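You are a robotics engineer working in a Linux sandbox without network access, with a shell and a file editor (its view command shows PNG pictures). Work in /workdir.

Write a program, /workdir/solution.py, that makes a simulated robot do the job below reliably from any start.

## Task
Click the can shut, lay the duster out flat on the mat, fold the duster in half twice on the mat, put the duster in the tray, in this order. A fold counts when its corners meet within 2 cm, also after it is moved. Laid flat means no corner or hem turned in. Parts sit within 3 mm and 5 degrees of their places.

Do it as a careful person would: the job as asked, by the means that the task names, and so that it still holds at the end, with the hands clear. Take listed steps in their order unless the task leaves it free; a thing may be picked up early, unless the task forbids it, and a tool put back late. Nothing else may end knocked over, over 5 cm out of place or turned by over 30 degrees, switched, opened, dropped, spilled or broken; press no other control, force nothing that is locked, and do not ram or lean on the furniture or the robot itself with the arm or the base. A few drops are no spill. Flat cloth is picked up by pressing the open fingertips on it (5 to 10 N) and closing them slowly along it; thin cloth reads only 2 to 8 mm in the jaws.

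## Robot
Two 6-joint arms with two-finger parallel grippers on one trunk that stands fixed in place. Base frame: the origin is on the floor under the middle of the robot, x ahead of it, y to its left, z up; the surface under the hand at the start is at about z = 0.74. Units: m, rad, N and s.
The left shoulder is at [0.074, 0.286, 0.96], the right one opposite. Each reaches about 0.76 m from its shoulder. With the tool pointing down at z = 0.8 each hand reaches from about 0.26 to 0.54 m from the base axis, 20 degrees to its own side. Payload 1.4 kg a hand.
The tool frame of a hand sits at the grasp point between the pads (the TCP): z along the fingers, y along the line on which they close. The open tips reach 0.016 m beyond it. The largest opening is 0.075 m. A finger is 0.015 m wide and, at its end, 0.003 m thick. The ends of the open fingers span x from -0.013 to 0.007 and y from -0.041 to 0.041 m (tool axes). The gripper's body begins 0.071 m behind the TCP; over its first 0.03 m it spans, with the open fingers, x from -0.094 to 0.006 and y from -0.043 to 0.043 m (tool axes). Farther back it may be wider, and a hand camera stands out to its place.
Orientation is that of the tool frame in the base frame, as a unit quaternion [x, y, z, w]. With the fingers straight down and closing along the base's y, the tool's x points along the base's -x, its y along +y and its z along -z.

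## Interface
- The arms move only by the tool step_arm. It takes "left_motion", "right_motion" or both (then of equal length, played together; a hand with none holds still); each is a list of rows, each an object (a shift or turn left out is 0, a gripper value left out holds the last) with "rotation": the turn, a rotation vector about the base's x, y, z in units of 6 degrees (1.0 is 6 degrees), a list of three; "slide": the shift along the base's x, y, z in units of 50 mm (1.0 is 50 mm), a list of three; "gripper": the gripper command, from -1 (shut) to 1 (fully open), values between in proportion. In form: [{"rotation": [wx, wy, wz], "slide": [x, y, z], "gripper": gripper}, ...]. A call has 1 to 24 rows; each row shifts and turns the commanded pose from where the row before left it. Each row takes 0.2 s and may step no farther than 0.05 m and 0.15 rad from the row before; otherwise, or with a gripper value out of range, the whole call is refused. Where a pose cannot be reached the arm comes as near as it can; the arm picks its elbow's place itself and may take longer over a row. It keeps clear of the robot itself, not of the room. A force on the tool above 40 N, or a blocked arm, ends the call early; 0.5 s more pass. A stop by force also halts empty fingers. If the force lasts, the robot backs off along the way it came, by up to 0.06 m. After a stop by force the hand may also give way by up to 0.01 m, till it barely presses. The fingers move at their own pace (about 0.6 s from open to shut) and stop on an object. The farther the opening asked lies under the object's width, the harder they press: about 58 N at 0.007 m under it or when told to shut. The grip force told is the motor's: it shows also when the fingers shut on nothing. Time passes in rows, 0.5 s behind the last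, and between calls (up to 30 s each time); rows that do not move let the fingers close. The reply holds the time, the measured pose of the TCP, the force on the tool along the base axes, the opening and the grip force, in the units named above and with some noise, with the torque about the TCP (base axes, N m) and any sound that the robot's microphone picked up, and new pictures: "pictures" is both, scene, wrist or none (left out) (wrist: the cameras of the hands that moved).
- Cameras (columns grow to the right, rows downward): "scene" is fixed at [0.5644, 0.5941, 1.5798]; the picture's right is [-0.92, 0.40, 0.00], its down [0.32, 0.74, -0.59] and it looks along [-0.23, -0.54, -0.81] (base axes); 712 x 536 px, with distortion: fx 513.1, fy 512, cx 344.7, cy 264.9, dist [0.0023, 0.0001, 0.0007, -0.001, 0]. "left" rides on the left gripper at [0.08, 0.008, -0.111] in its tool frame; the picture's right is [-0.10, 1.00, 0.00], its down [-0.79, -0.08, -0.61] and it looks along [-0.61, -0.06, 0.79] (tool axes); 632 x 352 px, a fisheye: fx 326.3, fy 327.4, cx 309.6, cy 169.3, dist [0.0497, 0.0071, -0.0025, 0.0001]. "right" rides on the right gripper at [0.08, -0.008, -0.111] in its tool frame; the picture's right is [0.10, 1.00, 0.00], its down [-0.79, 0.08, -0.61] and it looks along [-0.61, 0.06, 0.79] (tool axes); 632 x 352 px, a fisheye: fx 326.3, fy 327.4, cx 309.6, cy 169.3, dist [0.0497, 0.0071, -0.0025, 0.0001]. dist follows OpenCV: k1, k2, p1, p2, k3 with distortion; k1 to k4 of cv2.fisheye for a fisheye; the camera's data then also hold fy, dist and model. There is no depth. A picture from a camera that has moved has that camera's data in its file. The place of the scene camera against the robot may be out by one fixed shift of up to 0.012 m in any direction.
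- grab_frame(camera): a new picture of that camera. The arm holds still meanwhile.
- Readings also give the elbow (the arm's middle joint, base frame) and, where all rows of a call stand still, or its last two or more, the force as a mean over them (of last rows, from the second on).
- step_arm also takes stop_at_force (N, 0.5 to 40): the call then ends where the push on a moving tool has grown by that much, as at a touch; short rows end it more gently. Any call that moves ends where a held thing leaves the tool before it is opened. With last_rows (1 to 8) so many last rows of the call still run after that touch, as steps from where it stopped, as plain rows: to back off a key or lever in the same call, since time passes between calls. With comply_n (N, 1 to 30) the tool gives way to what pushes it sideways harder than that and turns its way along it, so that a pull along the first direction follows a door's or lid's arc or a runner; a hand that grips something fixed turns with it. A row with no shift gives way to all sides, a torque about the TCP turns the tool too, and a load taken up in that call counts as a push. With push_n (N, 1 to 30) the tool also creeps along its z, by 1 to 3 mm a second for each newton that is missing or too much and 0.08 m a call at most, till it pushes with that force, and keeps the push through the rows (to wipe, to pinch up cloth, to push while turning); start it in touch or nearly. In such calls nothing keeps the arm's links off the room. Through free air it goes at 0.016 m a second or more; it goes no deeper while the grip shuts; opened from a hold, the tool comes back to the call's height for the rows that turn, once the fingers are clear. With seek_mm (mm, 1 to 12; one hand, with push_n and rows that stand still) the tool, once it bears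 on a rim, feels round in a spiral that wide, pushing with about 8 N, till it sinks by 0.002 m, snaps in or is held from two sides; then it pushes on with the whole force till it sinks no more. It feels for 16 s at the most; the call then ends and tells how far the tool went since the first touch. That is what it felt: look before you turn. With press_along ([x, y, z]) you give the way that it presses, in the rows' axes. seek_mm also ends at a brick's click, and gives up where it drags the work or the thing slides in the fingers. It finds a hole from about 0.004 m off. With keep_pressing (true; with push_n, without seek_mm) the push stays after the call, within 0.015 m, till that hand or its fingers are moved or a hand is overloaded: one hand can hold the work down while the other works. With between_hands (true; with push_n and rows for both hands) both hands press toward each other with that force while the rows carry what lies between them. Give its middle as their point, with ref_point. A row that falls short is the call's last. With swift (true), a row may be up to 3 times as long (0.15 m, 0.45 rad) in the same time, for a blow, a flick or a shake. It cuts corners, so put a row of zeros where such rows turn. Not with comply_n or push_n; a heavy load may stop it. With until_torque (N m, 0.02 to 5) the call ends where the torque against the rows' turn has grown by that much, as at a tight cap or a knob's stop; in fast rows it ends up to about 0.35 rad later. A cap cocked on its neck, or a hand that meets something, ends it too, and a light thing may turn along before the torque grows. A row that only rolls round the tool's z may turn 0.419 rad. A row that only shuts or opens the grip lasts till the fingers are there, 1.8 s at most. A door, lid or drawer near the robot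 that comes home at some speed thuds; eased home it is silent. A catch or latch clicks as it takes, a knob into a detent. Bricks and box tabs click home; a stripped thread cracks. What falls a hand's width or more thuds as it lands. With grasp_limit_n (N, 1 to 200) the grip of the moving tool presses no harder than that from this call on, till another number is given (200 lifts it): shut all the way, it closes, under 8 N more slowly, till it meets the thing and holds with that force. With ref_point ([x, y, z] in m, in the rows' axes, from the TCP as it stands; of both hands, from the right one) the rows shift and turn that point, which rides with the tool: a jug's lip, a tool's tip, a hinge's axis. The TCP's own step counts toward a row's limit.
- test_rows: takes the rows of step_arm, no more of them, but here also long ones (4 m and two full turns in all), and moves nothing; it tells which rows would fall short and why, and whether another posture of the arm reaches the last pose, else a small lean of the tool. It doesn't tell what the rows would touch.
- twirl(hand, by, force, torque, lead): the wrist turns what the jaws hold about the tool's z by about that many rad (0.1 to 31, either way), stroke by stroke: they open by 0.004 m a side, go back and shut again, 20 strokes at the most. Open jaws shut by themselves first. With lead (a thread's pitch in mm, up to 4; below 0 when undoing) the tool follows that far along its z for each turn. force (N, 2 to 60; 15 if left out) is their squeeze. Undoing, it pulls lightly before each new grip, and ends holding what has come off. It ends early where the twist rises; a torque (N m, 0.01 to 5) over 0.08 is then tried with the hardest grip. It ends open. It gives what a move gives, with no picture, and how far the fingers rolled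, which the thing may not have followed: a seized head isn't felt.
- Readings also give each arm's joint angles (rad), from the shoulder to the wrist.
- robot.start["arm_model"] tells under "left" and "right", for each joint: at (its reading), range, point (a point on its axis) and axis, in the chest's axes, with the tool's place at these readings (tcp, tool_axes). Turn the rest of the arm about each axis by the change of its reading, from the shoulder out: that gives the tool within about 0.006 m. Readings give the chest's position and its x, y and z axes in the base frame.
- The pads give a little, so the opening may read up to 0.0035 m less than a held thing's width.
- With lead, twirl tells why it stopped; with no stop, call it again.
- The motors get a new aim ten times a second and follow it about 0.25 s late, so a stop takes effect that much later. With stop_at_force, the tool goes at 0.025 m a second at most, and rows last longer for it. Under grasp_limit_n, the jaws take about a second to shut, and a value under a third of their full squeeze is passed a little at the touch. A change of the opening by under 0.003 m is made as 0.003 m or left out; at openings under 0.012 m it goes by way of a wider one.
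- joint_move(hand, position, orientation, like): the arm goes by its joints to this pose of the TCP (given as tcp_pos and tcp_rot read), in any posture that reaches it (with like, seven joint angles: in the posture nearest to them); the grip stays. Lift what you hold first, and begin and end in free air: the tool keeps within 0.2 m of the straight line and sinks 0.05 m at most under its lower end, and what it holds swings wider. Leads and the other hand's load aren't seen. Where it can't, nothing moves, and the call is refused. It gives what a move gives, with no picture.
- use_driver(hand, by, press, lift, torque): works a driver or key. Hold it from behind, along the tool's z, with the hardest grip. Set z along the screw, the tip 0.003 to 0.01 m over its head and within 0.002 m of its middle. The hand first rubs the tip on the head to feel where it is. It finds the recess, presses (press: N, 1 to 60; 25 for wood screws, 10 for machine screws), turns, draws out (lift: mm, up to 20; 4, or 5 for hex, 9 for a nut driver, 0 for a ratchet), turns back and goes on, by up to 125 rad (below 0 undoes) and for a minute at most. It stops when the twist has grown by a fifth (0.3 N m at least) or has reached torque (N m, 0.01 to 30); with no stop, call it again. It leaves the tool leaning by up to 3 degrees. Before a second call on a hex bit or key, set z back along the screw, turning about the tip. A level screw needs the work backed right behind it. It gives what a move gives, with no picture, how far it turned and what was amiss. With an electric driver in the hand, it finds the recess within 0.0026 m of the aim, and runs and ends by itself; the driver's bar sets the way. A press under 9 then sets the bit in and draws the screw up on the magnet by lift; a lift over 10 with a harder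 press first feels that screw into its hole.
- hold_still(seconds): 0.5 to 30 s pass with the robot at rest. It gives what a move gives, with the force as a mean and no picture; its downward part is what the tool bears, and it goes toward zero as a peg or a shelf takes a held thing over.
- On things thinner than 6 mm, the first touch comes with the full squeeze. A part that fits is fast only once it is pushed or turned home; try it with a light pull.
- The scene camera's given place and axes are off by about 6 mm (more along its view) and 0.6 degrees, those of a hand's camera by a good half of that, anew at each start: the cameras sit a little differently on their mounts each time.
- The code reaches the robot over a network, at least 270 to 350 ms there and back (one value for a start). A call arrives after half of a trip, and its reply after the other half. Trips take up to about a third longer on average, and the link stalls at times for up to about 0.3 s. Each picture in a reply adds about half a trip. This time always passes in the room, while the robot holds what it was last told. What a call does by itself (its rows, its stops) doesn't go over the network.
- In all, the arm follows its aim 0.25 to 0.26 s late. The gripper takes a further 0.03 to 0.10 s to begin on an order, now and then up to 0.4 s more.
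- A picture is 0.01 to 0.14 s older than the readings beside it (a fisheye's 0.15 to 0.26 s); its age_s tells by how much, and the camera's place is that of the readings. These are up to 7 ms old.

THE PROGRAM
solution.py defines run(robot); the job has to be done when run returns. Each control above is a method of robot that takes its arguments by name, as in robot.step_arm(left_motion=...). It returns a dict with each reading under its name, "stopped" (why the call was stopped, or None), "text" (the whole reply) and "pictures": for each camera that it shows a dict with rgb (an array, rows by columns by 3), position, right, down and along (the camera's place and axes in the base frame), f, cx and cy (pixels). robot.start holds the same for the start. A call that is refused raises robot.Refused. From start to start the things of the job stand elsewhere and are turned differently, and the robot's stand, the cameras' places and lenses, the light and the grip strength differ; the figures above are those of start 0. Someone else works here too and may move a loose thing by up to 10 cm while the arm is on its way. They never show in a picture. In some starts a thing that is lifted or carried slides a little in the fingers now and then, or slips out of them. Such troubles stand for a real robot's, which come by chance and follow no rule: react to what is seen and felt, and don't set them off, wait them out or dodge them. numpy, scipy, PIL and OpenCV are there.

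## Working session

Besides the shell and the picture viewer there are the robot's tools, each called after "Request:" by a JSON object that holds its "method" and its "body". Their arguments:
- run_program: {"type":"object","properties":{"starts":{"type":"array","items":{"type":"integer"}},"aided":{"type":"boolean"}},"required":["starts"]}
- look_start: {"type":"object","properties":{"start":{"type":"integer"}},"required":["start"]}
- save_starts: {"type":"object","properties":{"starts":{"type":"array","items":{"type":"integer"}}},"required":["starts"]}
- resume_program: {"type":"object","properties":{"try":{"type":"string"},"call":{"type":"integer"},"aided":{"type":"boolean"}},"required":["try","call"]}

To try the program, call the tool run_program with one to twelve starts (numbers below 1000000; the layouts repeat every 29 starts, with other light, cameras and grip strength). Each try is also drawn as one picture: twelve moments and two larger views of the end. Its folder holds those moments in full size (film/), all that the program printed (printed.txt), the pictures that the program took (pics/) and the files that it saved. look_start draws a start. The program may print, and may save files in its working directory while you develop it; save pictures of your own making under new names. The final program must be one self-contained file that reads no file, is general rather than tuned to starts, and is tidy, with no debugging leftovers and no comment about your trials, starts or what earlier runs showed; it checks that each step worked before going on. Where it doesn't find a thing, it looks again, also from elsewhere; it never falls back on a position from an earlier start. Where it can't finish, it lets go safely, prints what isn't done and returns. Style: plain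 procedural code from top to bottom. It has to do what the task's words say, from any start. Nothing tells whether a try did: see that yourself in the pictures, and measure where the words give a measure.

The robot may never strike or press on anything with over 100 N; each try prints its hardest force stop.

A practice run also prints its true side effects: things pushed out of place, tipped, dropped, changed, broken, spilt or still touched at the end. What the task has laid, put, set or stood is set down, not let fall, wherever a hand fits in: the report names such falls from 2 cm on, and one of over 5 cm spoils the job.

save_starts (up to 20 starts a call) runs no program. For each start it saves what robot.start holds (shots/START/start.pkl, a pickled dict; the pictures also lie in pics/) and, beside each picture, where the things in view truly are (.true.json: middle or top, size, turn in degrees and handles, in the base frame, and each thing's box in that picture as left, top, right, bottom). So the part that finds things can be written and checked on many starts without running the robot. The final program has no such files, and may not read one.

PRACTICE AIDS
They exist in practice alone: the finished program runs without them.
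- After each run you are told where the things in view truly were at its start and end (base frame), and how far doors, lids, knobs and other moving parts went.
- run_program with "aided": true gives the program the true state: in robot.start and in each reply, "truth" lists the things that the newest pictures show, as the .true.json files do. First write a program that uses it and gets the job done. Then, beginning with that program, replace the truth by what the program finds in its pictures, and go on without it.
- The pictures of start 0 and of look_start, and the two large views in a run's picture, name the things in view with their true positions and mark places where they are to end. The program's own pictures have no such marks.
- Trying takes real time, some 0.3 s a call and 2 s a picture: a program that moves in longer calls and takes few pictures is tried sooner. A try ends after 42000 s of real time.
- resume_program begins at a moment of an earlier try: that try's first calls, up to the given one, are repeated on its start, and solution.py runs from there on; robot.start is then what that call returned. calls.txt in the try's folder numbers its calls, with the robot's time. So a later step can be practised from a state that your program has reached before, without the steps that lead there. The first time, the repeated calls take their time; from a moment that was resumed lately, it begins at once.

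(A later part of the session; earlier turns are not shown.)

```bash
cd /workdir/dev && cat cloth.py
```

```text
# ---------------------------------------------------------------- holding the duster

PRESS = {"push_n": 7, "press_along": [0, 0, -1]}
AWKWARD = 3.5
HANG = 0.345


def obstacles(hand):
    """Posts on the can, the tray and the other hand."""
    other = OTHER[hand]
    return np.vstack([ring(S["can"], 0.03, 0.045), tray_posts(*S["tray"]), hand_points(*pose(other), opening(other))])


def facing(hand, xy, yaw, lean=0, width=0.04):
    """The cheapest way to stand on a point with the fingers facing about along yaw: its cost and the hand's turn."""
    p, posts, best = above(xy, 0.0), obstacles(hand), (np.inf, None)
    for off in (0, 15, -15, 30, -30, 45, -45):
        if abs(off) / 30 < best[0]:
            R = posed(hand, p, yaw + off, lean)[1]
            cost = (abs(off) / 30 + 4 * (1 + R[2, 2]) + 30 * max(0, 0.2 - margin(hand, p, R))
                    + 300 * max(0, 0.015 - clearance(hand_points(p, R, width), posts)))
            best = min(best, (cost, R), key=lambda choice: choice[0])
    return best


def tilted(R, way, degrees):
    """The hand's turn with its side toward this way raised."""
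    return rot(np.radians(degrees) * np.r_[way[1], -way[0], 0]) @ R


def pinch(hand, xy, R, width=0.04, level=0.008):
    """Press the open fingertips down, close them slowly and lift a little."""
    if not lower(hand, above(xy, level), R, widths={hand: width}):
        return False
    press([hand], width, 5, **PRESS)
    z, roll = height(hand), np.degrees(pose(hand)[1][2, 1]); off = (pose(hand)[0][:2] - xy) @ R[:2, :2] * 1000 #dbg
    shut([hand], 6, **PRESS)
    S["pinched"] = pose(hand)[0][:2]
    move({hand: (above(aim(hand)[0], 0.02), R)}, 0.012, rest=1)
    print(" pinch %s %s w %.0f roll %.1f/%.1f lean %.0f off %.0f %.0f z %.1f up %.0f o %.1f" % (hand, sys._getframe(1).f_code.co_name, width * 1000, np.degrees(R[2, 1]), roll, np.degrees(np.arcsin(-R[2, 0])), *off, z * 1000, height(hand) * 1000, opening(hand) * 1000)) #dbg
    return holding([hand]) and opening(hand) > 0.0012


def take_corner(hand, corner, bite):
    """Pinch a corner this far in from its tip, after a close look at it; a miss is followed by another kind of bite."""
    for deeper, width, tilt in ((0, 0.058, 0), (0.003, 0.045, 0), (0.004, 0.06, 2), (0.006, 0.06, -2)):
        cost, R = facing(hand, corner["point"], corner["inward"], width=width)
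        if cost > AWKWARD:
            continue
        parts = duster_borders(hover(hand, corner["point"], R, 0.07, width), corner["point"], 0.1)
        corner = outermost(parts, corner["inward"] + 180, corner["point"], 0.04)
        if corner is None:
            return False
        if pinch(hand, corner["point"] + (bite + deeper) * direction(corner["inward"]), tilted(R, R[:, 1], tilt), width):
            return True
    return False


def take_tip(hand, tip, inward):
    """Creep up on a tip that stands out of the heap till the fingers catch its very end."""
    outward = -direction(inward)
    for distance in (0.14, 0.06):
        cost, R = facing(hand, tip + 0.01 * outward, inward, 20)
        if cost > AWKWARD:
            return False
        border, sure = duster_border(hover(hand, tip, R, distance), tip, 0.12, 0.012)
        near = border[sure & (np.linalg.norm(border - tip, axis=1) < 0.3 * distance)]
        if not len(near):
            return False
        tip = near[np.argmax(near @ outward)]
    ahead = unit(-R[:2, 0])
    if not lower(hand, above(tip - 0.014 * ahead, 0.004), R):
        return False
    for k in range(7):
        if shut([hand]) and opening(hand) > 0.0014:
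            print(" crept", k, opening(hand)) #dbg
            return True
        grip([hand], [0.04])
        settle({hand: (above(tip + (0.005 * k - 0.009) * ahead, 0.004), R)}, 0, 1)
    return False


def take_end(hand, corner):
    """Take a corner by its very tip, or else by a pinch."""
    return take_tip(hand, corner["point"], corner["inward"]) or take_corner(hand, corner, 0.004)


def take_patch(hand, xy, level):
    """Pinch up whatever lies on top at a point."""
    cost, R = facing(hand, xy, heading(xy - shoulder(hand)[:2]))
    travel({hand: (above(xy, 0.08), R)}, 0.1, {hand: 0.04})
    return cost < AWKWARD and pinch(hand, xy, R, level=level)


def side_by_side(middle, face, span, level, toe=35):
    """Poses for both hands, level and turned toward each other as far as their wrists allow."""
    poses = {}
    for hand, side in SIDE.items():
        p = above(middle + side * span / 2 * direction(face + 90), level)
        outward = heading(p - shoulder(hand))
        poses[hand] = reaching(hand, p, tool(np.clip(face - side * toe, outward - 100, outward + 100)))
    return poses


def sweep(start, face, span, stops, toe=35, **options):
    """Carry both hands side by side through stops: each a way ahead of the start and a height. True if both still hold."""
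    paths, last = {hand: [] for hand in HANDS}, {hand: aim(hand) for hand in HANDS}
    for ahead, level in stops:
        goals = side_by_side(start + ahead * direction(face), face, span, level, toe)
        rows = max(len(line(hand, last[hand], goals[hand], 0.025)) for hand in HANDS)
        for hand in HANDS:
            paths[hand] += line(hand, last[hand], goals[hand], rows=rows)
        last = goals
    play({hand: path + [None] * 2 for hand, path in paths.items()}, **options)
    return holding(HANDS)


def carry(hand, start, way, yaw, stops, **options):
    """Take one hand through stops: each a way from the start and a height."""
    path, last = [], aim(hand)
    for ahead, level in stops:
        goal = reaching(hand, *posed(hand, above(start + ahead * way, level), yaw))
        path, last = path + line(hand, last, goal, 0.018), goal
    return play({hand: path + [None] * 2}, **options)


def release(hands, width=0.016):
    grip(hands, [width] * 3)
    move({hand: reaching(hand, aim(hand)[0] - 0.06 * aim(hand)[1][:, 2], aim(hand)[1]) for hand in hands}, 0.015)


def stand(goals, width):
    """Bring the hands just over these poses, ready to press down."""
    travel({hand: (p + 0.035 * UP, R) for hand, (p, R) in goals.items()}, 0.08, {hand: width for hand in goals})
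    return settle({hand: (p + 0.025 * UP, R) for hand, (p, R) in goals.items()}, 0.004, loose=0.012)


def iron(hand, hem, outward):
    """Smooth the duster toward a place on its hem: one finger pins it down and the other strokes outward as the hand opens."""
    way, gaps = direction(outward), np.linspace(0, 0.072, 9)[1:]
    pin = above(hem - 0.066 * way, 0.003)
    yaw = heading(pin - shoulder(hand))
    if stand({hand: (pin, tilted(posed(hand, pin, yaw + wrap(outward + 90 - yaw, 180), most=40)[1], way, 3.5))}, 0) and press([hand], 0, 9, **PRESS):
        p, R = aim(hand)
        play({hand: [(p + np.r_[gap / 2 * way, 0.025 * gap], R) for gap in gaps] + [None]}, {hand: gaps}, **PRESS)
    move({hand: (above(pose(hand)[0], 0.06), aim(hand)[1])}, 0.02)


def spread(corners):
    """Undo the pinch at corners: stand astride the ridge that it left and open the fingers."""
    spots = {hand: c["point"] + 0.03 * direction(c["inward"]) for hand, c in corners.items()}
    turns = {hand: facing(hand, spots[hand], wrap(c["inward"], 180), width=0.05) for hand, c in corners.items()}
    goals = {hand: (above(spots[hand], 0.003), R) for hand, (cost, R) in turns.items() if cost < AWKWARD}
    if goals:
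        if stand(goals, 0.02):
            press(goals, 0.02, 9, **PRESS)
            grip(goals, [0.03, 0.04] + [0.05] * 4, **PRESS)
        shift(goals, 0.08 * UP, 0.02)


def set_down():
    """Lower what the hands still hold of the duster, let go of it and draw the hands back."""
    hands = [hand for hand in HANDS if holding([hand])]
    if hands:
        move({hand: reaching(hand, above(aim(hand)[0], 0.015), aim(hand)[1]) for hand in hands}, 0.025, rest=1)
        release(hands)
    park()


# ---------------------------------------------------------------- laying the duster flat

def near_edge():
    return max(S["mat"][0] - S["mat"][3] + 0.02, 0.245)


def between_hands():
    return (aim("left")[0] + aim("right")[0])[:2] / 2


def find_duster(level=0.003):
    """With the hands out of the way, the duster's outline from the scene picture, or else from a hand's camera."""
    set_down()
    centre, view = S["mat"][:2], look()
    can, score = find_disc(view, LID, S["can"], 0.15, 0.045)
    S["can"] = can if score > 0.35 else S["can"]
    border, sure = duster_border(view, centre + [0.02, 0], 0.48, level)
    for hand, spot in (("right", (0.05, -0.22)), ("left", (0, 0)), ("right", (0, -0.4)), ("left", (0, 0.3))):
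        if area_of(border) > 0.06 and sure.mean() > 0.5:
            break
        seen = duster_border(overlook(hand, centre + spot), centre + spot, 0.3, level)
        border, sure = max((border, sure), seen, key=lambda found: area_of(found[0]))
        park([hand])
    return border, sure


def take_two(four):
    """Take the two near corners of a duster that lies mostly open."""
    face = heading(four[3]["tip"] - four[0]["tip"]) - 90
    return abs(wrap(face)) < 40 and all(take_corner(hand, dict(corner, inward=face - 45 * SIDE[hand]), 0.004)
                                        for hand, corner in (("right", four[0]), ("left", four[3])))


def take_top(border, outward):
    """Take only the top layer of a folded duster, inside the corner that points this way; gives the hand, or None."""
    tip = border[np.argmax(border @ direction(outward))]
    for inside in (0.045, 0.07, 0.1):
        spot = tip - inside * direction(outward)
        hand = "right" if length(spot - shoulder("right")[:2]) < 0.52 else "left"
        if take_patch(hand, spot, 0.02):
            return hand
        park([hand])
    return None


def take_one(border, sure, attempt):
    """Take a corner that lies clear, else a tip of the heap or its middle; gives the hand, or None."""
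    middle = border.mean(0)
    corners = [(facing(hand, c["tip"], c["inward"])[0] + SIDE[hand] - 10 * min(c["hems"]), hand, c)
               for c in corners_of(border, sure) if c["clean"] and area_of(border) > 0.55 for hand in HANDS]
    for _, hand, corner in sorted(corners, key=lambda choice: choice[0])[:2]:
        if take_corner(hand, corner, 0.008):
            return hand
        park()
    hand = min(HANDS, key=lambda hand: length(middle - shoulder(hand)[:2]) + (0.12, 0.12, -0.02)[attempt % 3] * SIDE[hand])
    seen = duster_border(overlook(hand, middle, 0.2), middle, 0.19, 0.015)[0] if area_of(border) < 0.33 else border
    if area_of(seen) < 0.06:
        return None
    middle = (seen.min(0) + seen.max(0)) / 2
    for turn in np.roll([-135, 180, -90, 135], -attempt)[:3]:
        tip = seen[np.argmax(seen @ direction(turn * -SIDE[hand]))]
        if take_end(hand, {"point": tip, "inward": heading(middle - tip)}):
            return hand
    return hand if take_patch(hand, middle, 0.03) else None


def trail(hand, start, way, yaw, stops):
    """Let the duster hang from one hand, then draw it onto the mat so that its lowest point, a corner, trails behind."""
    if height(hand) < 0.2:
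        move({hand: reaching(hand, above(aim(hand)[0], 0.13), aim(hand)[1])}, 0.03)
        move({hand: posed(hand, above(aim(hand)[0], 0.2), heading(aim(hand)[0] - shoulder(hand)), 10, 60)}, 0.03)
    move({hand: posed(hand, above((start + aim(hand)[0][:2]) / 2, 0.42), yaw, 30, 70)}, 0.03)
    move({hand: posed(hand, above(start, 0.43), yaw, 30, 70)}, 0.03, rest=4)
    report(" hang") #dbg
    for along, level in stops:
        move({hand: posed(hand, above(start + along * direction(way), level), yaw, 20, 70)}, 0.025)
    return holding([hand])


def regrip(hand):
    """Lay the duster down away from the robot and take the corner that trails; gives the hand, or None."""
    start = np.array([0.3, min(S["mat"][1] - 0.05, 0.11)])
    trail(hand, start, 0, heading(start + [0.15, 0] - shoulder(hand)[:2]), [(0.0, 0.39), (0.08, 0.31), (0.25, 0.13), (0.3, 0.04)])
    tail = outermost([find_duster()], 180)
    print(" regrip", tail and (tail["tip"], round(tail["angle"]), tail["hems"])) #dbg
    for hand in ("right", "left"):
        if tail and take_end(hand, tail):
            return hand
        park([hand])
    return None


def take_hem(least):
    """Trail the duster from the right hand and, if it is long enough, take a hem near the trailing corner with the left."""
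    start = np.array([S["mat"][0] / 2 + 0.19, min(S["mat"][1] + 0.13, 0.265)])
    if not trail("right", start, -100, 70, [(0.0, 0.39), (0.1, 0.32), (0.31, 0.13)]):
        return False
    spot, held = start - [0, 0.01], pose("right")[0][:2]
    parts = duster_borders(hover("left", spot, posed("left", above(spot, 0.1), -80)[1], 0.17), spot, 0.19)
    tail = outermost(parts, 80)
    print(" tail", tail and (tail["tip"], round(tail["angle"]), tail["hems"], round(length(tail["point"] - held), 3))) #dbg
    if tail is None or length(tail["point"] - held) < least:
        return False
    side = 0 if tail["hems"][1] < 0.05 < tail["hems"][0] else 1
    border = np.vstack([border for border, _ in parts])
    spot = border[np.argmin(np.linalg.norm(border - tail["point"] - 0.06 * tail["ways"][side], axis=1))]
    inward = direction(heading(spot - tail["point"]) + (90, -90)[side])
    cost, R = facing("left", spot, heading(held - spot))
    if cost > AWKWARD:
        return False
    travel({"left": (above(spot + 0.012 * inward, 0.04), R)}, 0.06, {"left": 0.04})
    return any(pinch("left", spot + bite * inward, tilted(R, R[:, 1] * (R[:2, 1] @ inward), tilt))
               for bite, tilt in ((0.008, 3), (0.024, 0), (0.012, 5)))


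def take_neighbour():
    """Hang the duster between a corner and the far hem, lay the corner that hangs lowest on the mat and take it instead of the hem."""
    start = np.array([near_edge(), S["mat"][1]])
    sweep(start, 0, 0.26, [(0.06, 0.2)], 60)
    sweep(start, 0, 0.3, [(0.0, 0.27)], 60)
    if not sweep(start, 0, 0.3, [(0.0, 0.24), (0.1, 0.17), (0.27, 0.05)], 50):
        return False
    move({"left": reaching("left", aim("left")[0] - 0.03 * UP, aim("left")[1])}, 0.015, rest=1)
    grip(["left"], [0.02, 0.04, 0.04])
    spot, held = start + [0.07, 0], pose("right")[0][:2]
    corner = outermost(duster_borders(hover("left", spot, posed("left", above(spot, 0.1), -30)[1], 0.16), spot, 0.19), 170)
    print(" next", corner and (corner["tip"], round(corner["angle"]), corner["hems"], round(length(corner["tip"] - held), 3))); report(" wedge") #dbg
    return corner is not None and length(corner["point"] - held) > 0.17 and take_corner("left", corner, 0.008)


def open_out(hand):
    """From any hold on the duster, work on till the hands hold two neighbouring corners."""
    for least in (0.27, 0.27, 0.26, 0.2):
        if hand == "right" and take_hem(least) and take_neighbour():
            return True
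        park([OTHER[hand]])
        hand = holding([hand]) and regrip(hand)
        if not hand:
            break
    return False


def leave_corners(right, left):
    """Let go of the duster and, if it lies open, undo the pinch at these two of its four corners."""
    border, _ = find_duster()
    if area_of(border) > 0.8:
        four, _ = four_corners(border)
        spread({"right": four[right], "left": four[left]})


def lay_out(span):
    """Let the duster hang from two corners far out, then draw it flat onto the mat toward the robot."""
    start = np.array([max(S["mat"][0] - S["mat"][3] + 0.032, 0.262), S["mat"][1] + 0.005])
    far = next((ahead for ahead in np.arange(0.38, 0.28, -0.01)
                if min(margin(hand, *goal) for hand, goal in side_by_side(start + [ahead, 0], 0, span, 0.3).items()) > 0.15), 0.28)
    sweep(between_hands(), 0, span - 0.025, [(0.03, 0.15)])
    if sweep(start, 0, span - 0.01, [(far - 0.27, 0.32)]):
        sweep(start, 0, span, [(far, 0.3), (far - 0.01, 0.25), (far - 0.15, 0.17), (0.13, 0.095)])
        sweep(start, 0, span + 0.018, [(0.06, 0.04), (0.0, 0.012)])
    leave_corners(0, 3)


def turn_over(span):
    """Let the duster hang from two corners and draw it flat away from the robot, so that its other face is up."""
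    start = np.array([0.27, S["mat"][1]])
    if sweep(between_hands(), 0, span, [(0.06, 0.15), (0.08, HANG)]):
        sweep(start, 0, span, [(0.0, HANG)])
        sweep(start, 0, span, [(0.0, 0.26), (0.08, 0.18)])
        sweep(start, 0, span + 0.018, [(0.23, 0.08), (0.3, 0.035), (0.34, 0.012)], 60)
    leave_corners(1, 2)


def best_side(four, sides, stuck):
    """The side to hang the duster from, counted from the near one: it has true corners, and the duster is short across it."""
    faults = [abs(sides[k] - HEM + 0.007) + 0.5 * (sides[k - 1] + sides[k - 3])
              + sum(0.0003 * min(abs(c["angle"] - 90), 40) for c in (four[k - 1], four[k])) for k in range(4)]
    print(" faults", (np.array(faults) - 0.29) * 1000) #dbg
    return int(np.argmin(np.add(faults, [0.2 if stuck else -0.02, 0.008, 1, 0])))


def steer(four, by, diagonal):
    """Press on the corners of a diagonal and steer the duster to the mat's middle, turning it by this angle and pulling it taut."""
    right, left = four[diagonal]["point"], four[diagonal + 2]["point"]
    middle, goal = (right + left) / 2, np.array([max(S["mat"][0] - 0.03, 0.394), S["mat"][1]])
    radius, paths = length(left - right) / 2 - 0.045, {hand: [] for hand in HANDS}
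    for t in np.linspace(0, 1, 5 + 4 * int(abs(by) / 25)):
        for hand, side in SIDE.items():
            spot = middle + t * (goal - middle) + side * radius * direction(heading(left - right) + t * by)
            paths[hand].append(reaching(hand, above(spot, 0.0), tool((t - 0.5) * by - 15 * side)))
    going = stand({hand: paths[hand][0] for hand in HANDS}, 0) and press(HANDS, 0, 10, **PRESS)
    for k in range(1, len(paths["left"]), 4):
        going = going and play({hand: [(np.r_[p[:2], aim(hand)[0][2]], R) for p, R in paths[hand][k:k + 4]] for hand in HANDS}, **PRESS)
    ends = {hand: goal + side * (radius + 0.012) * direction(heading(left - right) + by) for hand, side in SIDE.items()}
    for _ in range(2):
        lag = {hand: np.clip(ends[hand] - pose(hand)[0][:2], -0.02, 0.02) for hand in HANDS}
        going = going and move({hand: (aim(hand)[0] + np.r_[lag[hand], 0], aim(hand)[1]) for hand in HANDS}, 0.006, rest=1, **PRESS)
    move({hand: (np.r_[pose(hand)[0][:2], aim(hand)[0][2]], aim(hand)[1]) for hand in HANDS}, 0.02)
    shift(HANDS, 0.08 * UP, 0.02)


def turned_in(border):
    """The corners that an open duster lacks, by number: where its outline ends there, and which way the tip should point."""
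    (middle, _, turn), ears = cv2.minAreaRect(border.astype(np.float32)), {}
    for k, corner in enumerate(four_corners(border)[0]):
        outward = wrap(turn, 90) - 135 + 90 * k
        reach = ((border - middle) @ direction(outward)).max()
        if corner["blunt"] > 0.008 or corner["angle"] > 110 or reach < 0.184:
            ears[k] = middle + reach * direction(outward), outward
    return ears


def diagonals(four):
    return [four[k + 2]["point"] - four[k]["point"] for k in (0, 1)]


def lies_flat(border, least):
    """Whether an outline is that of the whole duster, with no corner or hem turned in."""
    four, sides = four_corners(border)
    if four: print("flat? %.3f" % area_of(border), sides, np.array([*map(length, diagonals(four))]), [(round(c["angle"]), round(c["blunt"] * 1000)) for c in four], "%.3f" % beyond_mat(border)); report(" truly t=%.0f" % S["reply"]["time"]) #dbg
    return (area_of(border) > least and sides.min() > 0.26 and min(map(length, diagonals(four))) > 0.385
            and (area_of(border) > least + 0.025 or not turned_in(border)))


def well_placed(border, over):
    """Whether an outline lies square on the mat, give or take this much, where both hands can take its near corners."""
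    right, _, _, left = (corner["point"] for corner in four_corners(border)[0])
    return beyond_mat(border) < over and min(right[0], left[0]) > 0.232 and abs(heading(left - right) - 90) < 25


def smooth(turned):
    """If the duster lies open, pull it taut along its diagonals and stroke out corners that are turned in. Gives its outline."""
    (border, sure), diagonal, strokes = find_duster(), None, [0] * 4
    for turn in range(4):
        if area_of(border) < (0.8, 0.82, 0.87, 0.9)[turn] or (lies_flat(border, 0.945 - 0.005 * turn) and well_placed(border, 0.004)):
            break
        four, _ = four_corners(border)
        stroking = turn % 2 != turned or area_of(border) > 0.94
        ears = {k: ear for k, ear in turned_in(border).items() if stroking and strokes[k] < 2}
        print(" side", "".join("e%d" % k for k in ears) or "s") #dbg
        for k, (end, outward) in ears.items():
            iron(HANDS[k < 2], end + (0.012, 0.026)[strokes[k]] * direction(outward), outward)
            park([HANDS[k < 2]])
            strokes[k] += 1
        if not ears:
            diagonal = int(np.argmin([*map(length, diagonals(four))])) if diagonal is None else 1 - diagonal
            steer(four, 90 - heading(sum(diagonals(four))), diagonal)
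        border, sure = find_duster()
    return border, sure


def lay_flat():
    """Work the duster open till it lies flat on the mat within both hands' reach; gives its corners, or None."""
    passes, before, near_misses, tucked_under, doubled = 0, 0.0, 0, False, S.pop("doubled", None)
    for attempt in range(12):
        if S["reply"]["time"] > LIMIT: return None #dbg
        (border, sure), tucked_under = smooth(tucked_under), False
        if not len(border):
            continue
        (four, sides), area = four_corners(border), area_of(border)
        if lies_flat(border, max(0.895, 0.925 - 0.01 * near_misses)) and well_placed(border, 0.012):
            return four
        near_misses += area > 0.895
        if area > min(0.56 + 0.07 * passes, 0.8) and sides.max() > 0.25:
            side = best_side(four, sides, area < before + 0.3 * (0.95 - before))
            by = wrap(90 - heading(four[side - 1]["tip"] - four[side]["tip"]))
            tucked_under = area > 0.82 and bool({1, 2} & {(k - side) % 4 for k in turned_in(border)})
            print(" side", "NRFL"[side] + "O" * tucked_under, round(by)) #dbg
            if abs(by) > 30 or min(four[0]["point"][0], four[3]["point"][0]) < 0.232:
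                steer(four, np.clip(by, -100, 100), int(by < -20))
                four, sides = four_corners(find_duster()[0])
                report(" turned") #dbg
            passes, before, doubled = passes + 1, 0.0 if side or tucked_under else area, None
            if 0.18 < sides[0] < 0.33 and take_two(four):
                (turn_over if tucked_under else lay_out)(np.clip(sides[0], 0.245, 0.265))
        else:
            in_tray = length(border.mean(0) - S["tray"][0]) < 0.08
            hand = take_top(border, doubled or -135) if doubled or in_tray else take_one(border, sure, attempt)
            passes, before, doubled = 0, 0.0, None
            if hand and open_out(hand):
                lay_out(0.258)
                doubled = 135
    return None
```

```bash
cd /workdir/dev && cat wg.py sh.py; ls ../runs/161_start184/ | head -80; cat dbg.py
```

```text
import sys,glob,re,cv2,numpy as np
# wg.py RUN regex nth cols [starts]: wrist pictures
ims=[]; cols=int(sys.argv[4]); W=1520//cols
for r in ['/workdir/runs/%s_start%s'%(sys.argv[1],s) for s in sys.argv[5:]] or sorted(glob.glob('/workdir/runs/%s_*'%sys.argv[1]),key=lambda r:int(r.split('start')[1])):
    fs=[f for f in sorted(glob.glob(r+'/w*.jpg')) if re.search(sys.argv[2],f.split('/')[-1])]
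    for f in eval('fs[%s]'%sys.argv[3]):
        im=cv2.resize(cv2.imread(f)[40:,100:530],(W,W*312//430),interpolation=cv2.INTER_AREA); cv2.putText(im,r.split('start')[1]+f.split('/')[-1][4:-4],(4,16),0,0.55,(0,0,255),2); ims.append(im)
while len(ims)%cols: ims.append(ims[0]*0)
cv2.imwrite('/workdir/tmp/a.png',np.vstack([np.hstack(ims[i:i+cols]) for i in range(0,len(ims),cols)]))
import sys,glob,cv2,numpy as np,os,re
# sh.py cols run regex [starts...] : the saved overhead shots
cols=int(sys.argv[1]); W=1260//cols; ims=[]
for r in ['/workdir/runs/%s_start%s'%(sys.argv[2],s) for s in sys.argv[4:]] or sorted(glob.glob('/workdir/runs/%s_*'%sys.argv[2]),key=lambda r:int(r.split('start')[1])):
    for f in sorted(glob.glob(r+'/s*.jpg')):
        b=os.path.basename(f)[1:-4]
        if re.search(sys.argv[3],b):
            im=cv2.resize(cv2.imread(f),(W,W),interpolation=cv2.INTER_AREA); t=r.split('start')[1]+':'+b.lstrip('0')
            cv2.putText(im,t,(2,11),0,.4,(0,0,0),3); cv2.putText(im,t,(2,11),0,.4,(255,255,255),1); ims.append(im)
print(len(ims))
while len(ims)%cols: ims.append(0*ims[0])
cv2.imwrite('/workdir/tmp/a.png',np.vstack([np.hstack(ims[i:i+cols]) for i in range(0,len(ims),cols)]))
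calls.txt
film
film.png
log.txt
notes.txt
p011_side.pkl
p012_drawn.pkl
p013_side.pkl
p014_drawn.pkl
p017_once.pkl
p018_once.pkl
p028_twice.pkl
p035_tray.pkl
pics
printed.txt
s001_truly_t=112_0.25.jpg
s002_hang_0.12.jpg
s003_hang_0.12.jpg
s004_hang_0.16.jpg
s005_wedge_0.65.jpg
s006_truly_t=332_0.95.jpg
s007_truly_t=356_0.98.jpg
s008_truly_t=375_0.97.jpg
s009_truly_t=397_0.99.jpg
s010_truly_t=397_0.99.jpg
s015_onmat.jpg
s016_released.jpg
s017_oncel.jpg
s018_oncer.jpg
s024_coming.jpg
s026_free.jpg
s027_truly.jpg
s028_twicer.jpg
s029_truly.jpg
s032_scooped.jpg
s033_rim.jpg
s034_truly.jpg
s035_trayl.jpg
s036_home.jpg
settle.txt
solution.py
state.pkl
w011_side.jpg
w012_drawn.jpg
w013_side.jpg
w014_drawn.jpg
w019_end.jpg
w020_end.jpg
w021_astride.jpg
w022_shut.jpg
w023_coming.jpg
w025_free.jpg
w030_r-3.6.jpg
w031_o3.7.jpg
import time, pickle, os
np.set_printoptions(precision=3, suppress=True, linewidth=170)
T0 = time.time()
def truth(name="duster"):
    for cam in ("scene", "right", "left"):
        g = S["robot"].grab_frame(camera=cam); r = [t for t in g["truth"] if t["name"] == name]
        if cam == "scene": LAST[:] = [g["pictures"][cam]]
        if r: return r[0]
    return {"centre": None}
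def frame():
    m = np.array([t for t in S["robot"].start["truth"] if t["name"] == "mat"][0]["top"]) if "off" not in S else None
    if m is not None: S["off"] = m
    return lambda p: np.r_[S["mat"][:2], 0] + (np.array(p) - S["off"] * [1, 1, 0]) @ rot([0, 0, S["mat"][2]]).T
def cloth(tag=""):
    t = truth(); c = frame()(t["own_corners"])
    d = [round(float(np.linalg.norm(c[i] - c[j])), 3) for i, j in [(0, 1), (1, 2), (2, 3), (3, 0), (0, 2), (1, 3)]]
    print("%.0f" % S["reply"]["time"], tag, c.round(3).tolist(), t["lies_open"], t["top_z"], d)
    return c
def show(tag, hands=HANDS):
    r = S["reply"]
    print("%.0f %s" % (r["time"], tag), *["%s p%s aim%s f%s o%.4f" % (h[0], pose(h)[0], aim(h)[0], r[h + "_wrist_force"], r[h + "_opening"]) for h in hands], (r["stopped"] or "")[24:90])
def keep():
    pickle.dump({k: v for k, v in S.items() if k not in ("robot", "reply")}, open("state.pkl", "wb"))
def restore(robot, name):
    robot.start["pictures"] = robot.grab_frame(camera="scene")["pictures"]; begin(robot); a = S["aim"]
    S.update(pickle.load(open("/workdir/runs/%s/state.pkl" % name, "rb"))); [restart(h) for h in HANDS]
def both(x,yc,w,h,yaw=25,step=0.025,least=15,**o):
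    move({hd: posed(hd,above((x,yc+w/2*SIDE[hd]),h),-yaw*SIDE[hd],least,65) for hd in HANDS},step,**o)
def note(tag):
    c = frame()(truth()["own_corners"]); 
    print("%.0f"%S["reply"]["time"], tag, (c*100).round(0).astype(int).tolist(), *["%s%s %.1f"%(h[0],(pose(h)[0]*100).round(0).astype(int).tolist(),opening(h)*1000) for h in HANDS if opening(h)<0.03])
    return c
def dists(c): return [round(length(c[i]-c[j])*100) for i,j in [(0,1),(1,2),(2,3),(3,0),(0,2),(1,3)]]
def startno(): return int(os.getcwd().split('start')[-1])
def true_corners(): return frame()(truth()['own_corners'])
def report(tag):
    t=truth(); c=frame()(t['own_corners']); print(tag,'open %.2f top %.3f'%(t['lies_open'],t['top_z']),dists(c)); return c,frame()(t['centre']),t['lies_open']
import sys
_play=play
def play(paths,widths=None,**o):
    ok=_play(paths,widths,**o); r=S['reply']; f=sys._getframe(1); names=[]
    while f and len(names)<3:
        if f.f_code.co_name not in ('move','shift','grip','<genexpr>'): names.append(f.f_code.co_name)
        f=f.f_back
    with open('log.txt','a') as out:
        print('%.0f'%r['time'],'<'.join(names[:2]),*['%s %s d%s y%.0f p%.0f r%.1f f%s o%.1f'%(h[0],np.round((pose(h)[0]-TABLE*UP)*1000).astype(int),np.round((aim(h)[0]-pose(h)[0])*1000).astype(int),heading(pose(h)[1][:,1])-90,np.degrees(np.arcsin(-pose(h)[1][2,0])),np.degrees(np.arcsin(pose(h)[1][2,1])),np.round(r[h+'_wrist_force']).astype(int),opening(h)*1000) for h in paths],'STOP '+r['stopped'][:110] if r['stopped'] else '',r.get('heard') or '',*[l[:150] for l in r['text'].split('\n') if not l.startswith(('left_','right_','left joints','right joints','time','chest','stopped','heard')) and 'picture' not in l and l.strip()],file=out)
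    return ok
def pairs(tag):
    t=truth(); c=frame()(t['own_corners']); print(tag,'open %.2f top %.3f'%(t['lies_open'],t['top_z']),((c-TABLE*UP)*1000).round().astype(int).tolist(),[round(length(c[i]-c[j])*1000) for i,j in [(0,1),(1,2),(2,3),(3,0),(0,2),(1,3)]]); return c
import builtins
def print(*a,file=None):
    if file is not None: return builtins.print(*a,file=file)
    with open('notes.txt','a') as out: builtins.print(*a,file=out)
LAST=[]; COUNT=[0]
def shot(tag):
    v=make_view('scene',S['reply'],LAST[0]); size=315; c=S['mat'][:2]+[-0.01,0.03]; g=np.linspace(0.25,-0.25,size); X,Y=np.meshgrid(c[0]+g,c[1]+g,indexing='ij')
    px=project(v,np.c_[X.ravel(),Y.ravel(),np.full(X.size,TABLE+0.003)]).reshape(size,size,2); COUNT[0]+=1
    cv2.imwrite('s%03d_%s.jpg'%(COUNT[0],tag.strip().replace(' ','_').replace('?','')),sample(v['rgb'],px)[:,:,::-1]); return COUNT[0]
def report(tag):
    t=truth(); c=frame()(t['own_corners']); print('#%d'%shot('%s %.2f'%(tag,t['lies_open'])),tag.strip(),'%.2f'%t['lies_open'],dists(c),'z',np.round((c[:,2]-TABLE)*100).astype(int)); return c
def pairs(tag):
    t=truth(); c=frame()(t['own_corners']); print('#%d'%shot(tag),tag.strip(),'%.2f'%t['lies_open'],((c-TABLE*UP)*1000).round().astype(int).tolist(),sorted(round(length(c[i]-c[j])*1000) for i,j in [(0,1),(1,2),(2,3),(3,0),(0,2),(1,3)])); return c
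def mark(tag):
    print('== %s t=%.0f'%(tag,S['reply']['time'])); keep()
def film(hand,tag):
    im=(S['reply'] if hand in S['reply'].get('pictures',{}) else S['robot'].grab_frame(camera=hand))['pictures'][hand]['rgb'][::-1,::-1,::-1]; COUNT[0]+=1; cv2.imwrite('w%03d_%s.jpg'%(COUNT[0],tag),im)
def pairs(tag):
    t=truth(); c=frame()(t['own_corners']); c=c[np.argsort(c[:,1])]
    print('#%d'%shot(tag),tag.strip(),'%.2f'%t['lies_open'],((c-TABLE*UP)*1000).round().astype(int).tolist(),[d for d in sorted(round(length(c[i]-c[j])*1000) for i,j in [(0,1),(1,2),(2,3),(3,0),(0,2),(1,3)]) if d<200][-2:]); return c
def pop_queue():
    L=open('/workdir/dev/queue.txt').read().strip().split('\n'); open('/workdir/dev/queue.txt','w').write('\n'.join(L[1:]+L[:1])); return eval(L[0])
def peek(hand, tag, tip, inward):
    v = hover(hand, tip + 0.015 * direction(inward), posed(hand, above(tip, 0.06), inward)[1], 0.06, OPEN); c = pairs(tag + hand[0])
    pickle.dump(({k: x for k, x in v.items() if k != "log"}, {k: x for k, x in S.items() if k in ("error", "tip", "mat", "white", "tray")}, c, tip, inward), open("p%03d_%s.pkl" % (COUNT[0], tag), "wb"))
DBG=[]
def keep_view(v, hand, tag, tip, gap, inward, level):
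    tag='once' if level>0.02 else 'tray' if level>0.01 else 'twice' if level>0.005 else 'once'; c = pairs(tag + hand[0]); print(' gap %.0f e%d'%(gap*1000,DBG[4] if DBG else -1))
    pickle.dump(({k: x for k, x in v.items() if k != "log"}, {k: x for k, x in S.items() if k in ("error", "tip", "mat", "white", "tray")}, c, tip, inward), open("p%03d_%s.pkl" % (COUNT[0], tag), "wb"))
_fold_once=fold_once
def fold_once(four):
    c=true_corners(); S['roles']=[int(np.argmin(np.linalg.norm(c[:,:2]-four[k]['point'],axis=1))) for k in (1,0,3,2)]; return _fold_once(four)
def pairs(tag):
    t=truth(); c=frame()(t['own_corners']); c=c[S.get('roles',np.argsort(c[:,2]))]
    print('#%d'%shot(tag),tag.strip(),'%.2f'%t['lies_open'],((c-TABLE*UP)*1000).round().astype(int).tolist()); return c
def closeup(hand, c, tag):
    spot=c["point"]+0.02*direction(c["inward"]); yaw=heading(spot-shoulder(hand)[:2]); yaw+=np.clip(wrap(c["inward"]-yaw),-60,60)
    v=hover(hand, spot+0.02*direction(yaw), posed(hand, above(spot,0.08), yaw)[1], 0.07); t=true_corners(); k=np.argmin(np.linalg.norm(t[:,:2]-c["point"],axis=1))
    im=v["rgb"][...,::-1].copy(); u,w=project(v,t[k])[0]; cv2.circle(im,(int(u),int(w)),2,(0,0,255),-1); u,w=project(v,above(spot,0))[0]
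    COUNT[0]+=1; cv2.imwrite("s%03d_%s.jpg"%(COUNT[0],tag),cv2.resize(cv2.getRectSubPix(im,(200,200),(float(u),float(w)))[::-1,::-1],(315,315)))
    print("#%d"%COUNT[0],tag,((t[k]-TABLE*UP)*1000).round(),"diag %.0f"%(length(t[k]-t[k-2])*1000))
def side_truth(v, hand, tag, tip, inward):
    c=true_corners()[S["roles"]]; c=c[:2] if hand=="right" else c[2:]; COUNT[0]+=1
    pickle.dump(({k: x for k, x in v.items() if k != "log"}, {k: x for k, x in S.items() if k in ("error", "tip", "mat", "white", "tray")}, c, tip, inward), open("p%03d_%s.pkl" % (COUNT[0], tag), "wb"))
    cv2.imwrite('w%03d_%s.jpg'%(COUNT[0],tag),v['rgb'][::-1,::-1,::-1]); return c.mean(0)[:2]
```

```bash
cd /workdir/dev && for s in 176 177 179 180 181 182 184 187; do echo == $s; grep -E "^#[0-9]+ (onmat|released|oncel|oncer)|^flat\?|== flat| middle| pinch .* take_side" ../runs/161_start$s/notes.txt | awk '/== flat/{c++} c<2' | tail -12 | cut -c1-220; done
```

```text
== 176
flat? 0.944 [0.289 0.29  0.287 0.288] [0.403 0.402] [(90, 1), (90, 4), (89, 3), (92, 4)] -0.018
flat? 0.944 [0.289 0.29  0.287 0.288] [0.403 0.402] [(90, 1), (90, 4), (89, 3), (92, 4)] -0.018
== flat True t=347
 pinch right take_side w 46 roll 0.0/-0.2 lean -0 off -1 -0 z 0.9 up 18 o 2.4
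 middle r got -2 surplus -1:-3
 pinch left take_side w 46 roll 0.0/-0.3 lean -0 off 2 -0 z 0.1 up 24 o 2.2
 middle l got 0 surplus 1:-3
#12 onmat 0.48 [[314, -97, 6], [312, -87, 14], [310, 201, 7], [314, 199, 1]]
#13 released 0.47 [[360, -15, 5], [342, 0, 11], [335, 260, 47], [336, 263, 35]]
#14 oncel 0.47 [[360, -16, 5], [342, -1, 11], [335, 259, 47], [336, 262, 35]]
#15 oncer 0.47 [[361, -15, 5], [343, 0, 11], [335, 260, 47], [336, 263, 35]]
flat? 0.410 [0.24  0.13  0.282 0.148] [0.289 0.294] [(116, 1), (34, 0), (80, 8), (180, 20)] 0.027
== 177
flat? 0.949 [0.301 0.287 0.289 0.276] [0.401 0.41 ] [(88, 4), (87, 1), (101, 2), (89, 5)] -0.009
== flat True t=684
 pinch right take_side w 46 roll 0.0/-0.1 lean -0 off -0 0 z 1.9 up 18 o 2.1
 middle r got 0 surplus 10:14
 pinch right take_side w 46 roll 0.0/0.0 lean -0 off -1 1 z 1.4 up 7 o 2.6
 middle r got 1 surplus 3:11
 pinch left take_side w 46 roll 0.0/0.9 lean -0 off -3 5 z -0.2 up 15 o 2.3
 middle l got 5 surplus -3:6
#23 onmat 0.50 [[352, -144, 1], [290, -121, 14], [309, 162, 1], [315, 149, 1]]
#24 released 0.52 [[332, -66, 1], [297, -45, 12], [310, 228, 20], [364, 195, 9]]
#25 oncel 0.52 [[332, -66, 1], [297, -45, 12], [310, 228, 20], [364, 195, 9]]
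#26 oncer 0.52 [[332, -66, 1], [297, -45, 12], [310, 228, 20], [365, 195, 9]]
== 179
flat? 0.816 [0.293 0.244 0.246 0.278] [0.356 0.382] [(92, 2), (109, 3), (101, 1), (83, 5)] -0.025
flat? 0.962 [0.275 0.291 0.294 0.293] [0.398 0.412] [(101, 2), (89, 2), (95, 2), (91, 3)] -0.012
flat? 0.962 [0.275 0.291 0.294 0.293] [0.398 0.412] [(101, 2), (89, 2), (95, 2), (91, 3)] -0.012
== flat True t=400
 pinch right take_side w 46 roll 0.0/0.2 lean 12 off 1 -0 z 1.2 up 19 o 2.2
 middle r got -1 surplus -9:-5
 pinch left take_side w 46 roll 0.0/0.2 lean -0 off 0 -1 z 1.6 up 22 o 2.2
 middle l got -1 surplus 3:-1
#13 onmat 0.49 [[310, 50, 1], [308, 55, 2], [304, 352, 2], [309, 348, 1]]
#14 released 0.49 [[322, 137, 1], [319, 141, 1], [311, 422, 36], [362, 403, 17]]
#15 oncel 0.49 [[321, 136, 1], [318, 140, 1], [310, 421, 36], [361, 402, 17]]
#16 oncer 0.49 [[322, 135, 1], [319, 139, 1], [311, 420, 36], [362, 401, 17]]
== 180
flat? 0.957 [0.294 0.278 0.293 0.291] [0.417 0.397] [(83, 2), (101, 1), (91, 1), (92, 5)] -0.024
== flat True t=720
 pinch right take_side w 46 roll 0.0/-0.5 lean -0 off -1 -2 z 1.3 up 15 o 2.2
 middle r got 4 surplus -16:-6
 pinch right take_side w 46 roll 0.0/-0.9 lean -0 off -4 -2 z 1.0 up 22 o 1.9
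 middle r got 8 surplus -15:-5
 pinch left take_side w 46 roll 0.0/-0.0 lean -0 off 0 -0 z 1.0 up 25 o 2.2
 middle l got -1 surplus 6:-4
#22 onmat 0.51 [[298, 18, 1], [324, -1, 7], [318, 294, 8], [326, 313, 7]]
#23 released 0.45 [[312, 106, 1], [337, 87, 7], [327, 322, 11], [329, 352, 46]]
#24 oncel 0.45 [[312, 105, 1], [337, 87, 7], [327, 321, 11], [329, 351, 46]]
#25 oncer 0.45 [[312, 105, 1], [337, 87, 7], [327, 321, 11], [329, 351, 46]]
== 181
flat? 0.937 [0.284 0.292 0.282 0.286] [0.394 0.412] [(97, 1), (87, 3), (98, 1), (89, 1)] -0.006
flat? 0.937 [0.284 0.292 0.282 0.286] [0.394 0.412] [(97, 1), (87, 3), (98, 1), (89, 1)] -0.006
== flat True t=329
 pinch right take_side w 46 roll 0.0/0.5 lean 7 off 2 1 z -2.1 up 11 o 2.1
 middle r got -0 surplus -5:1
 pinch left take_side w 46 roll 0.0/0.0 lean -0 off 0 -0 z -0.2 up 23 o 2.1
 middle l got 1 surplus -10:-8
#13 onmat 0.49 [[330, 53, 1], [308, 66, 1], [327, 364, 2], [330, 352, 1]]
#14 released 0.45 [[337, 142, 1], [322, 154, 1], [403, 408, 31], [402, 401, 4]]
#15 oncel 0.45 [[337, 142, 1], [322, 154, 1], [403, 408, 31], [402, 401, 4]]
#16 oncer 0.45 [[338, 143, 1], [323, 155, 1], [404, 409, 31], [403, 402, 4]]
flat? 0.473 [0.319 0.145 0.323 0.073] [0.33  0.338] [(150, 0), (90, 3), (180, 20), (89, 3)] 0.096
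== 182
flat? 0.903 [0.283 0.266 0.291 0.28 ] [0.405 0.371] [(84, 5), (88, 5), (92, 3), (94, 2)] -0.010
flat? 0.944 [0.293 0.289 0.292 0.281] [0.406 0.397] [(86, 4), (87, 8), (94, 2), (95, 0)] -0.010
flat? 0.944 [0.293 0.289 0.292 0.281] [0.406 0.397] [(86, 4), (87, 8), (94, 2), (95, 0)] -0.010
== flat True t=366
 pinch right take_side w 46 roll 0.0/0.2 lean -0 off 0 1 z -0.4 up 22 o 2.3
 middle r got -2 surplus -1:-3
 pinch left take_side w 46 roll 0.0/0.0 lean -0 off -0 2 z -0.1 up 25 o 2.5
 middle l got 2 surplus 3:2
#11 onmat 0.49 [[319, 6, 2], [303, 12, 12], [303, 308, 3], [312, 304, 1]]
#12 released 0.48 [[348, 98, 1], [325, 99, 24], [304, 377, 42], [311, 372, 37]]
#13 oncel 0.48 [[348, 98, 1], [325, 99, 24], [304, 377, 42], [311, 372, 37]]
#14 oncer 0.48 [[350, 98, 1], [327, 99, 24], [305, 377, 42], [312, 372, 37]]
== 184
flat? 0.939 [0.287 0.291 0.284 0.291] [0.398 0.405] [(85, 1), (92, 2), (91, 9), (93, 2)] -0.017
flat? 0.967 [0.293 0.296 0.293 0.292] [0.402 0.414] [(86, 1), (88, 3), (93, 9), (92, 1)] -0.024
flat? 0.967 [0.293 0.296 0.293 0.292] [0.402 0.414] [(86, 1), (88, 3), (93, 9), (92, 1)] -0.024
== flat True t=397
 pinch right take_side w 46 roll 0.0/-0.4 lean -0 off 1 -1 z 1.7 up 19 o 2.2
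 middle r got -1 surplus 1:4
 pinch left take_side w 46 roll 0.0/-0.2 lean -0 off 1 -1 z 0.1 up 23 o 2.2
 middle l got 3 surplus -1:7
#15 onmat 0.48 [[334, -91, 1], [303, -89, 5], [307, 206, 4], [313, 200, 1]]
#16 released 0.49 [[372, -12, 1], [339, -11, 5], [308, 265, 44], [312, 269, 35]]
#17 oncel 0.49 [[372, -12, 1], [339, -11, 5], [308, 265, 44], [312, 269, 35]]
#18 oncer 0.49 [[372, -12, 1], [339, -11, 5], [309, 265, 44], [313, 269, 35]]
== 187
flat? 0.951 [0.289 0.286 0.292 0.288] [0.398 0.413] [(94, 2), (88, 2), (95, 3), (89, 2)] -0.025
== flat True t=387
 pinch right take_side w 46 roll 0.0/0.2 lean -0 off 0 1 z 0.4 up 18 o 2.3
 middle r got -0 surplus -1:-3
 pinch left take_side w 46 roll 0.0/0.0 lean -0 off -0 0 z 0.4 up 24 o 2.3
 middle l got -6 surplus -4:-10
#13 onmat 0.49 [[317, -96, 1], [315, -91, 8], [318, 195, 22], [316, 202, 3]]
#14 released 0.47 [[354, -23, 1], [347, -17, 7], [323, 232, 25], [315, 254, 27]]
#15 oncel 0.47 [[354, -24, 1], [347, -18, 7], [322, 231, 25], [314, 253, 27]]
#16 oncer 0.47 [[354, -23, 1], [347, -17, 7], [323, 231, 25], [315, 253, 27]]
flat? 0.440 [0.278 0.13  0.252 0.144] [0.283 0.301] [(93, 6), (98, 4), (113, 1), (92, 3)] 0.053
flat? 0.430 [0.277 0.137 0.251 0.144] [0.286 0.305] [(84, 3), (94, 1), (105, 3), (85, 1)] 0.042
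```

```bash
cd /workdir/dev && python3 sh.py 6 161 "onmat|released"
```

```text
22
```

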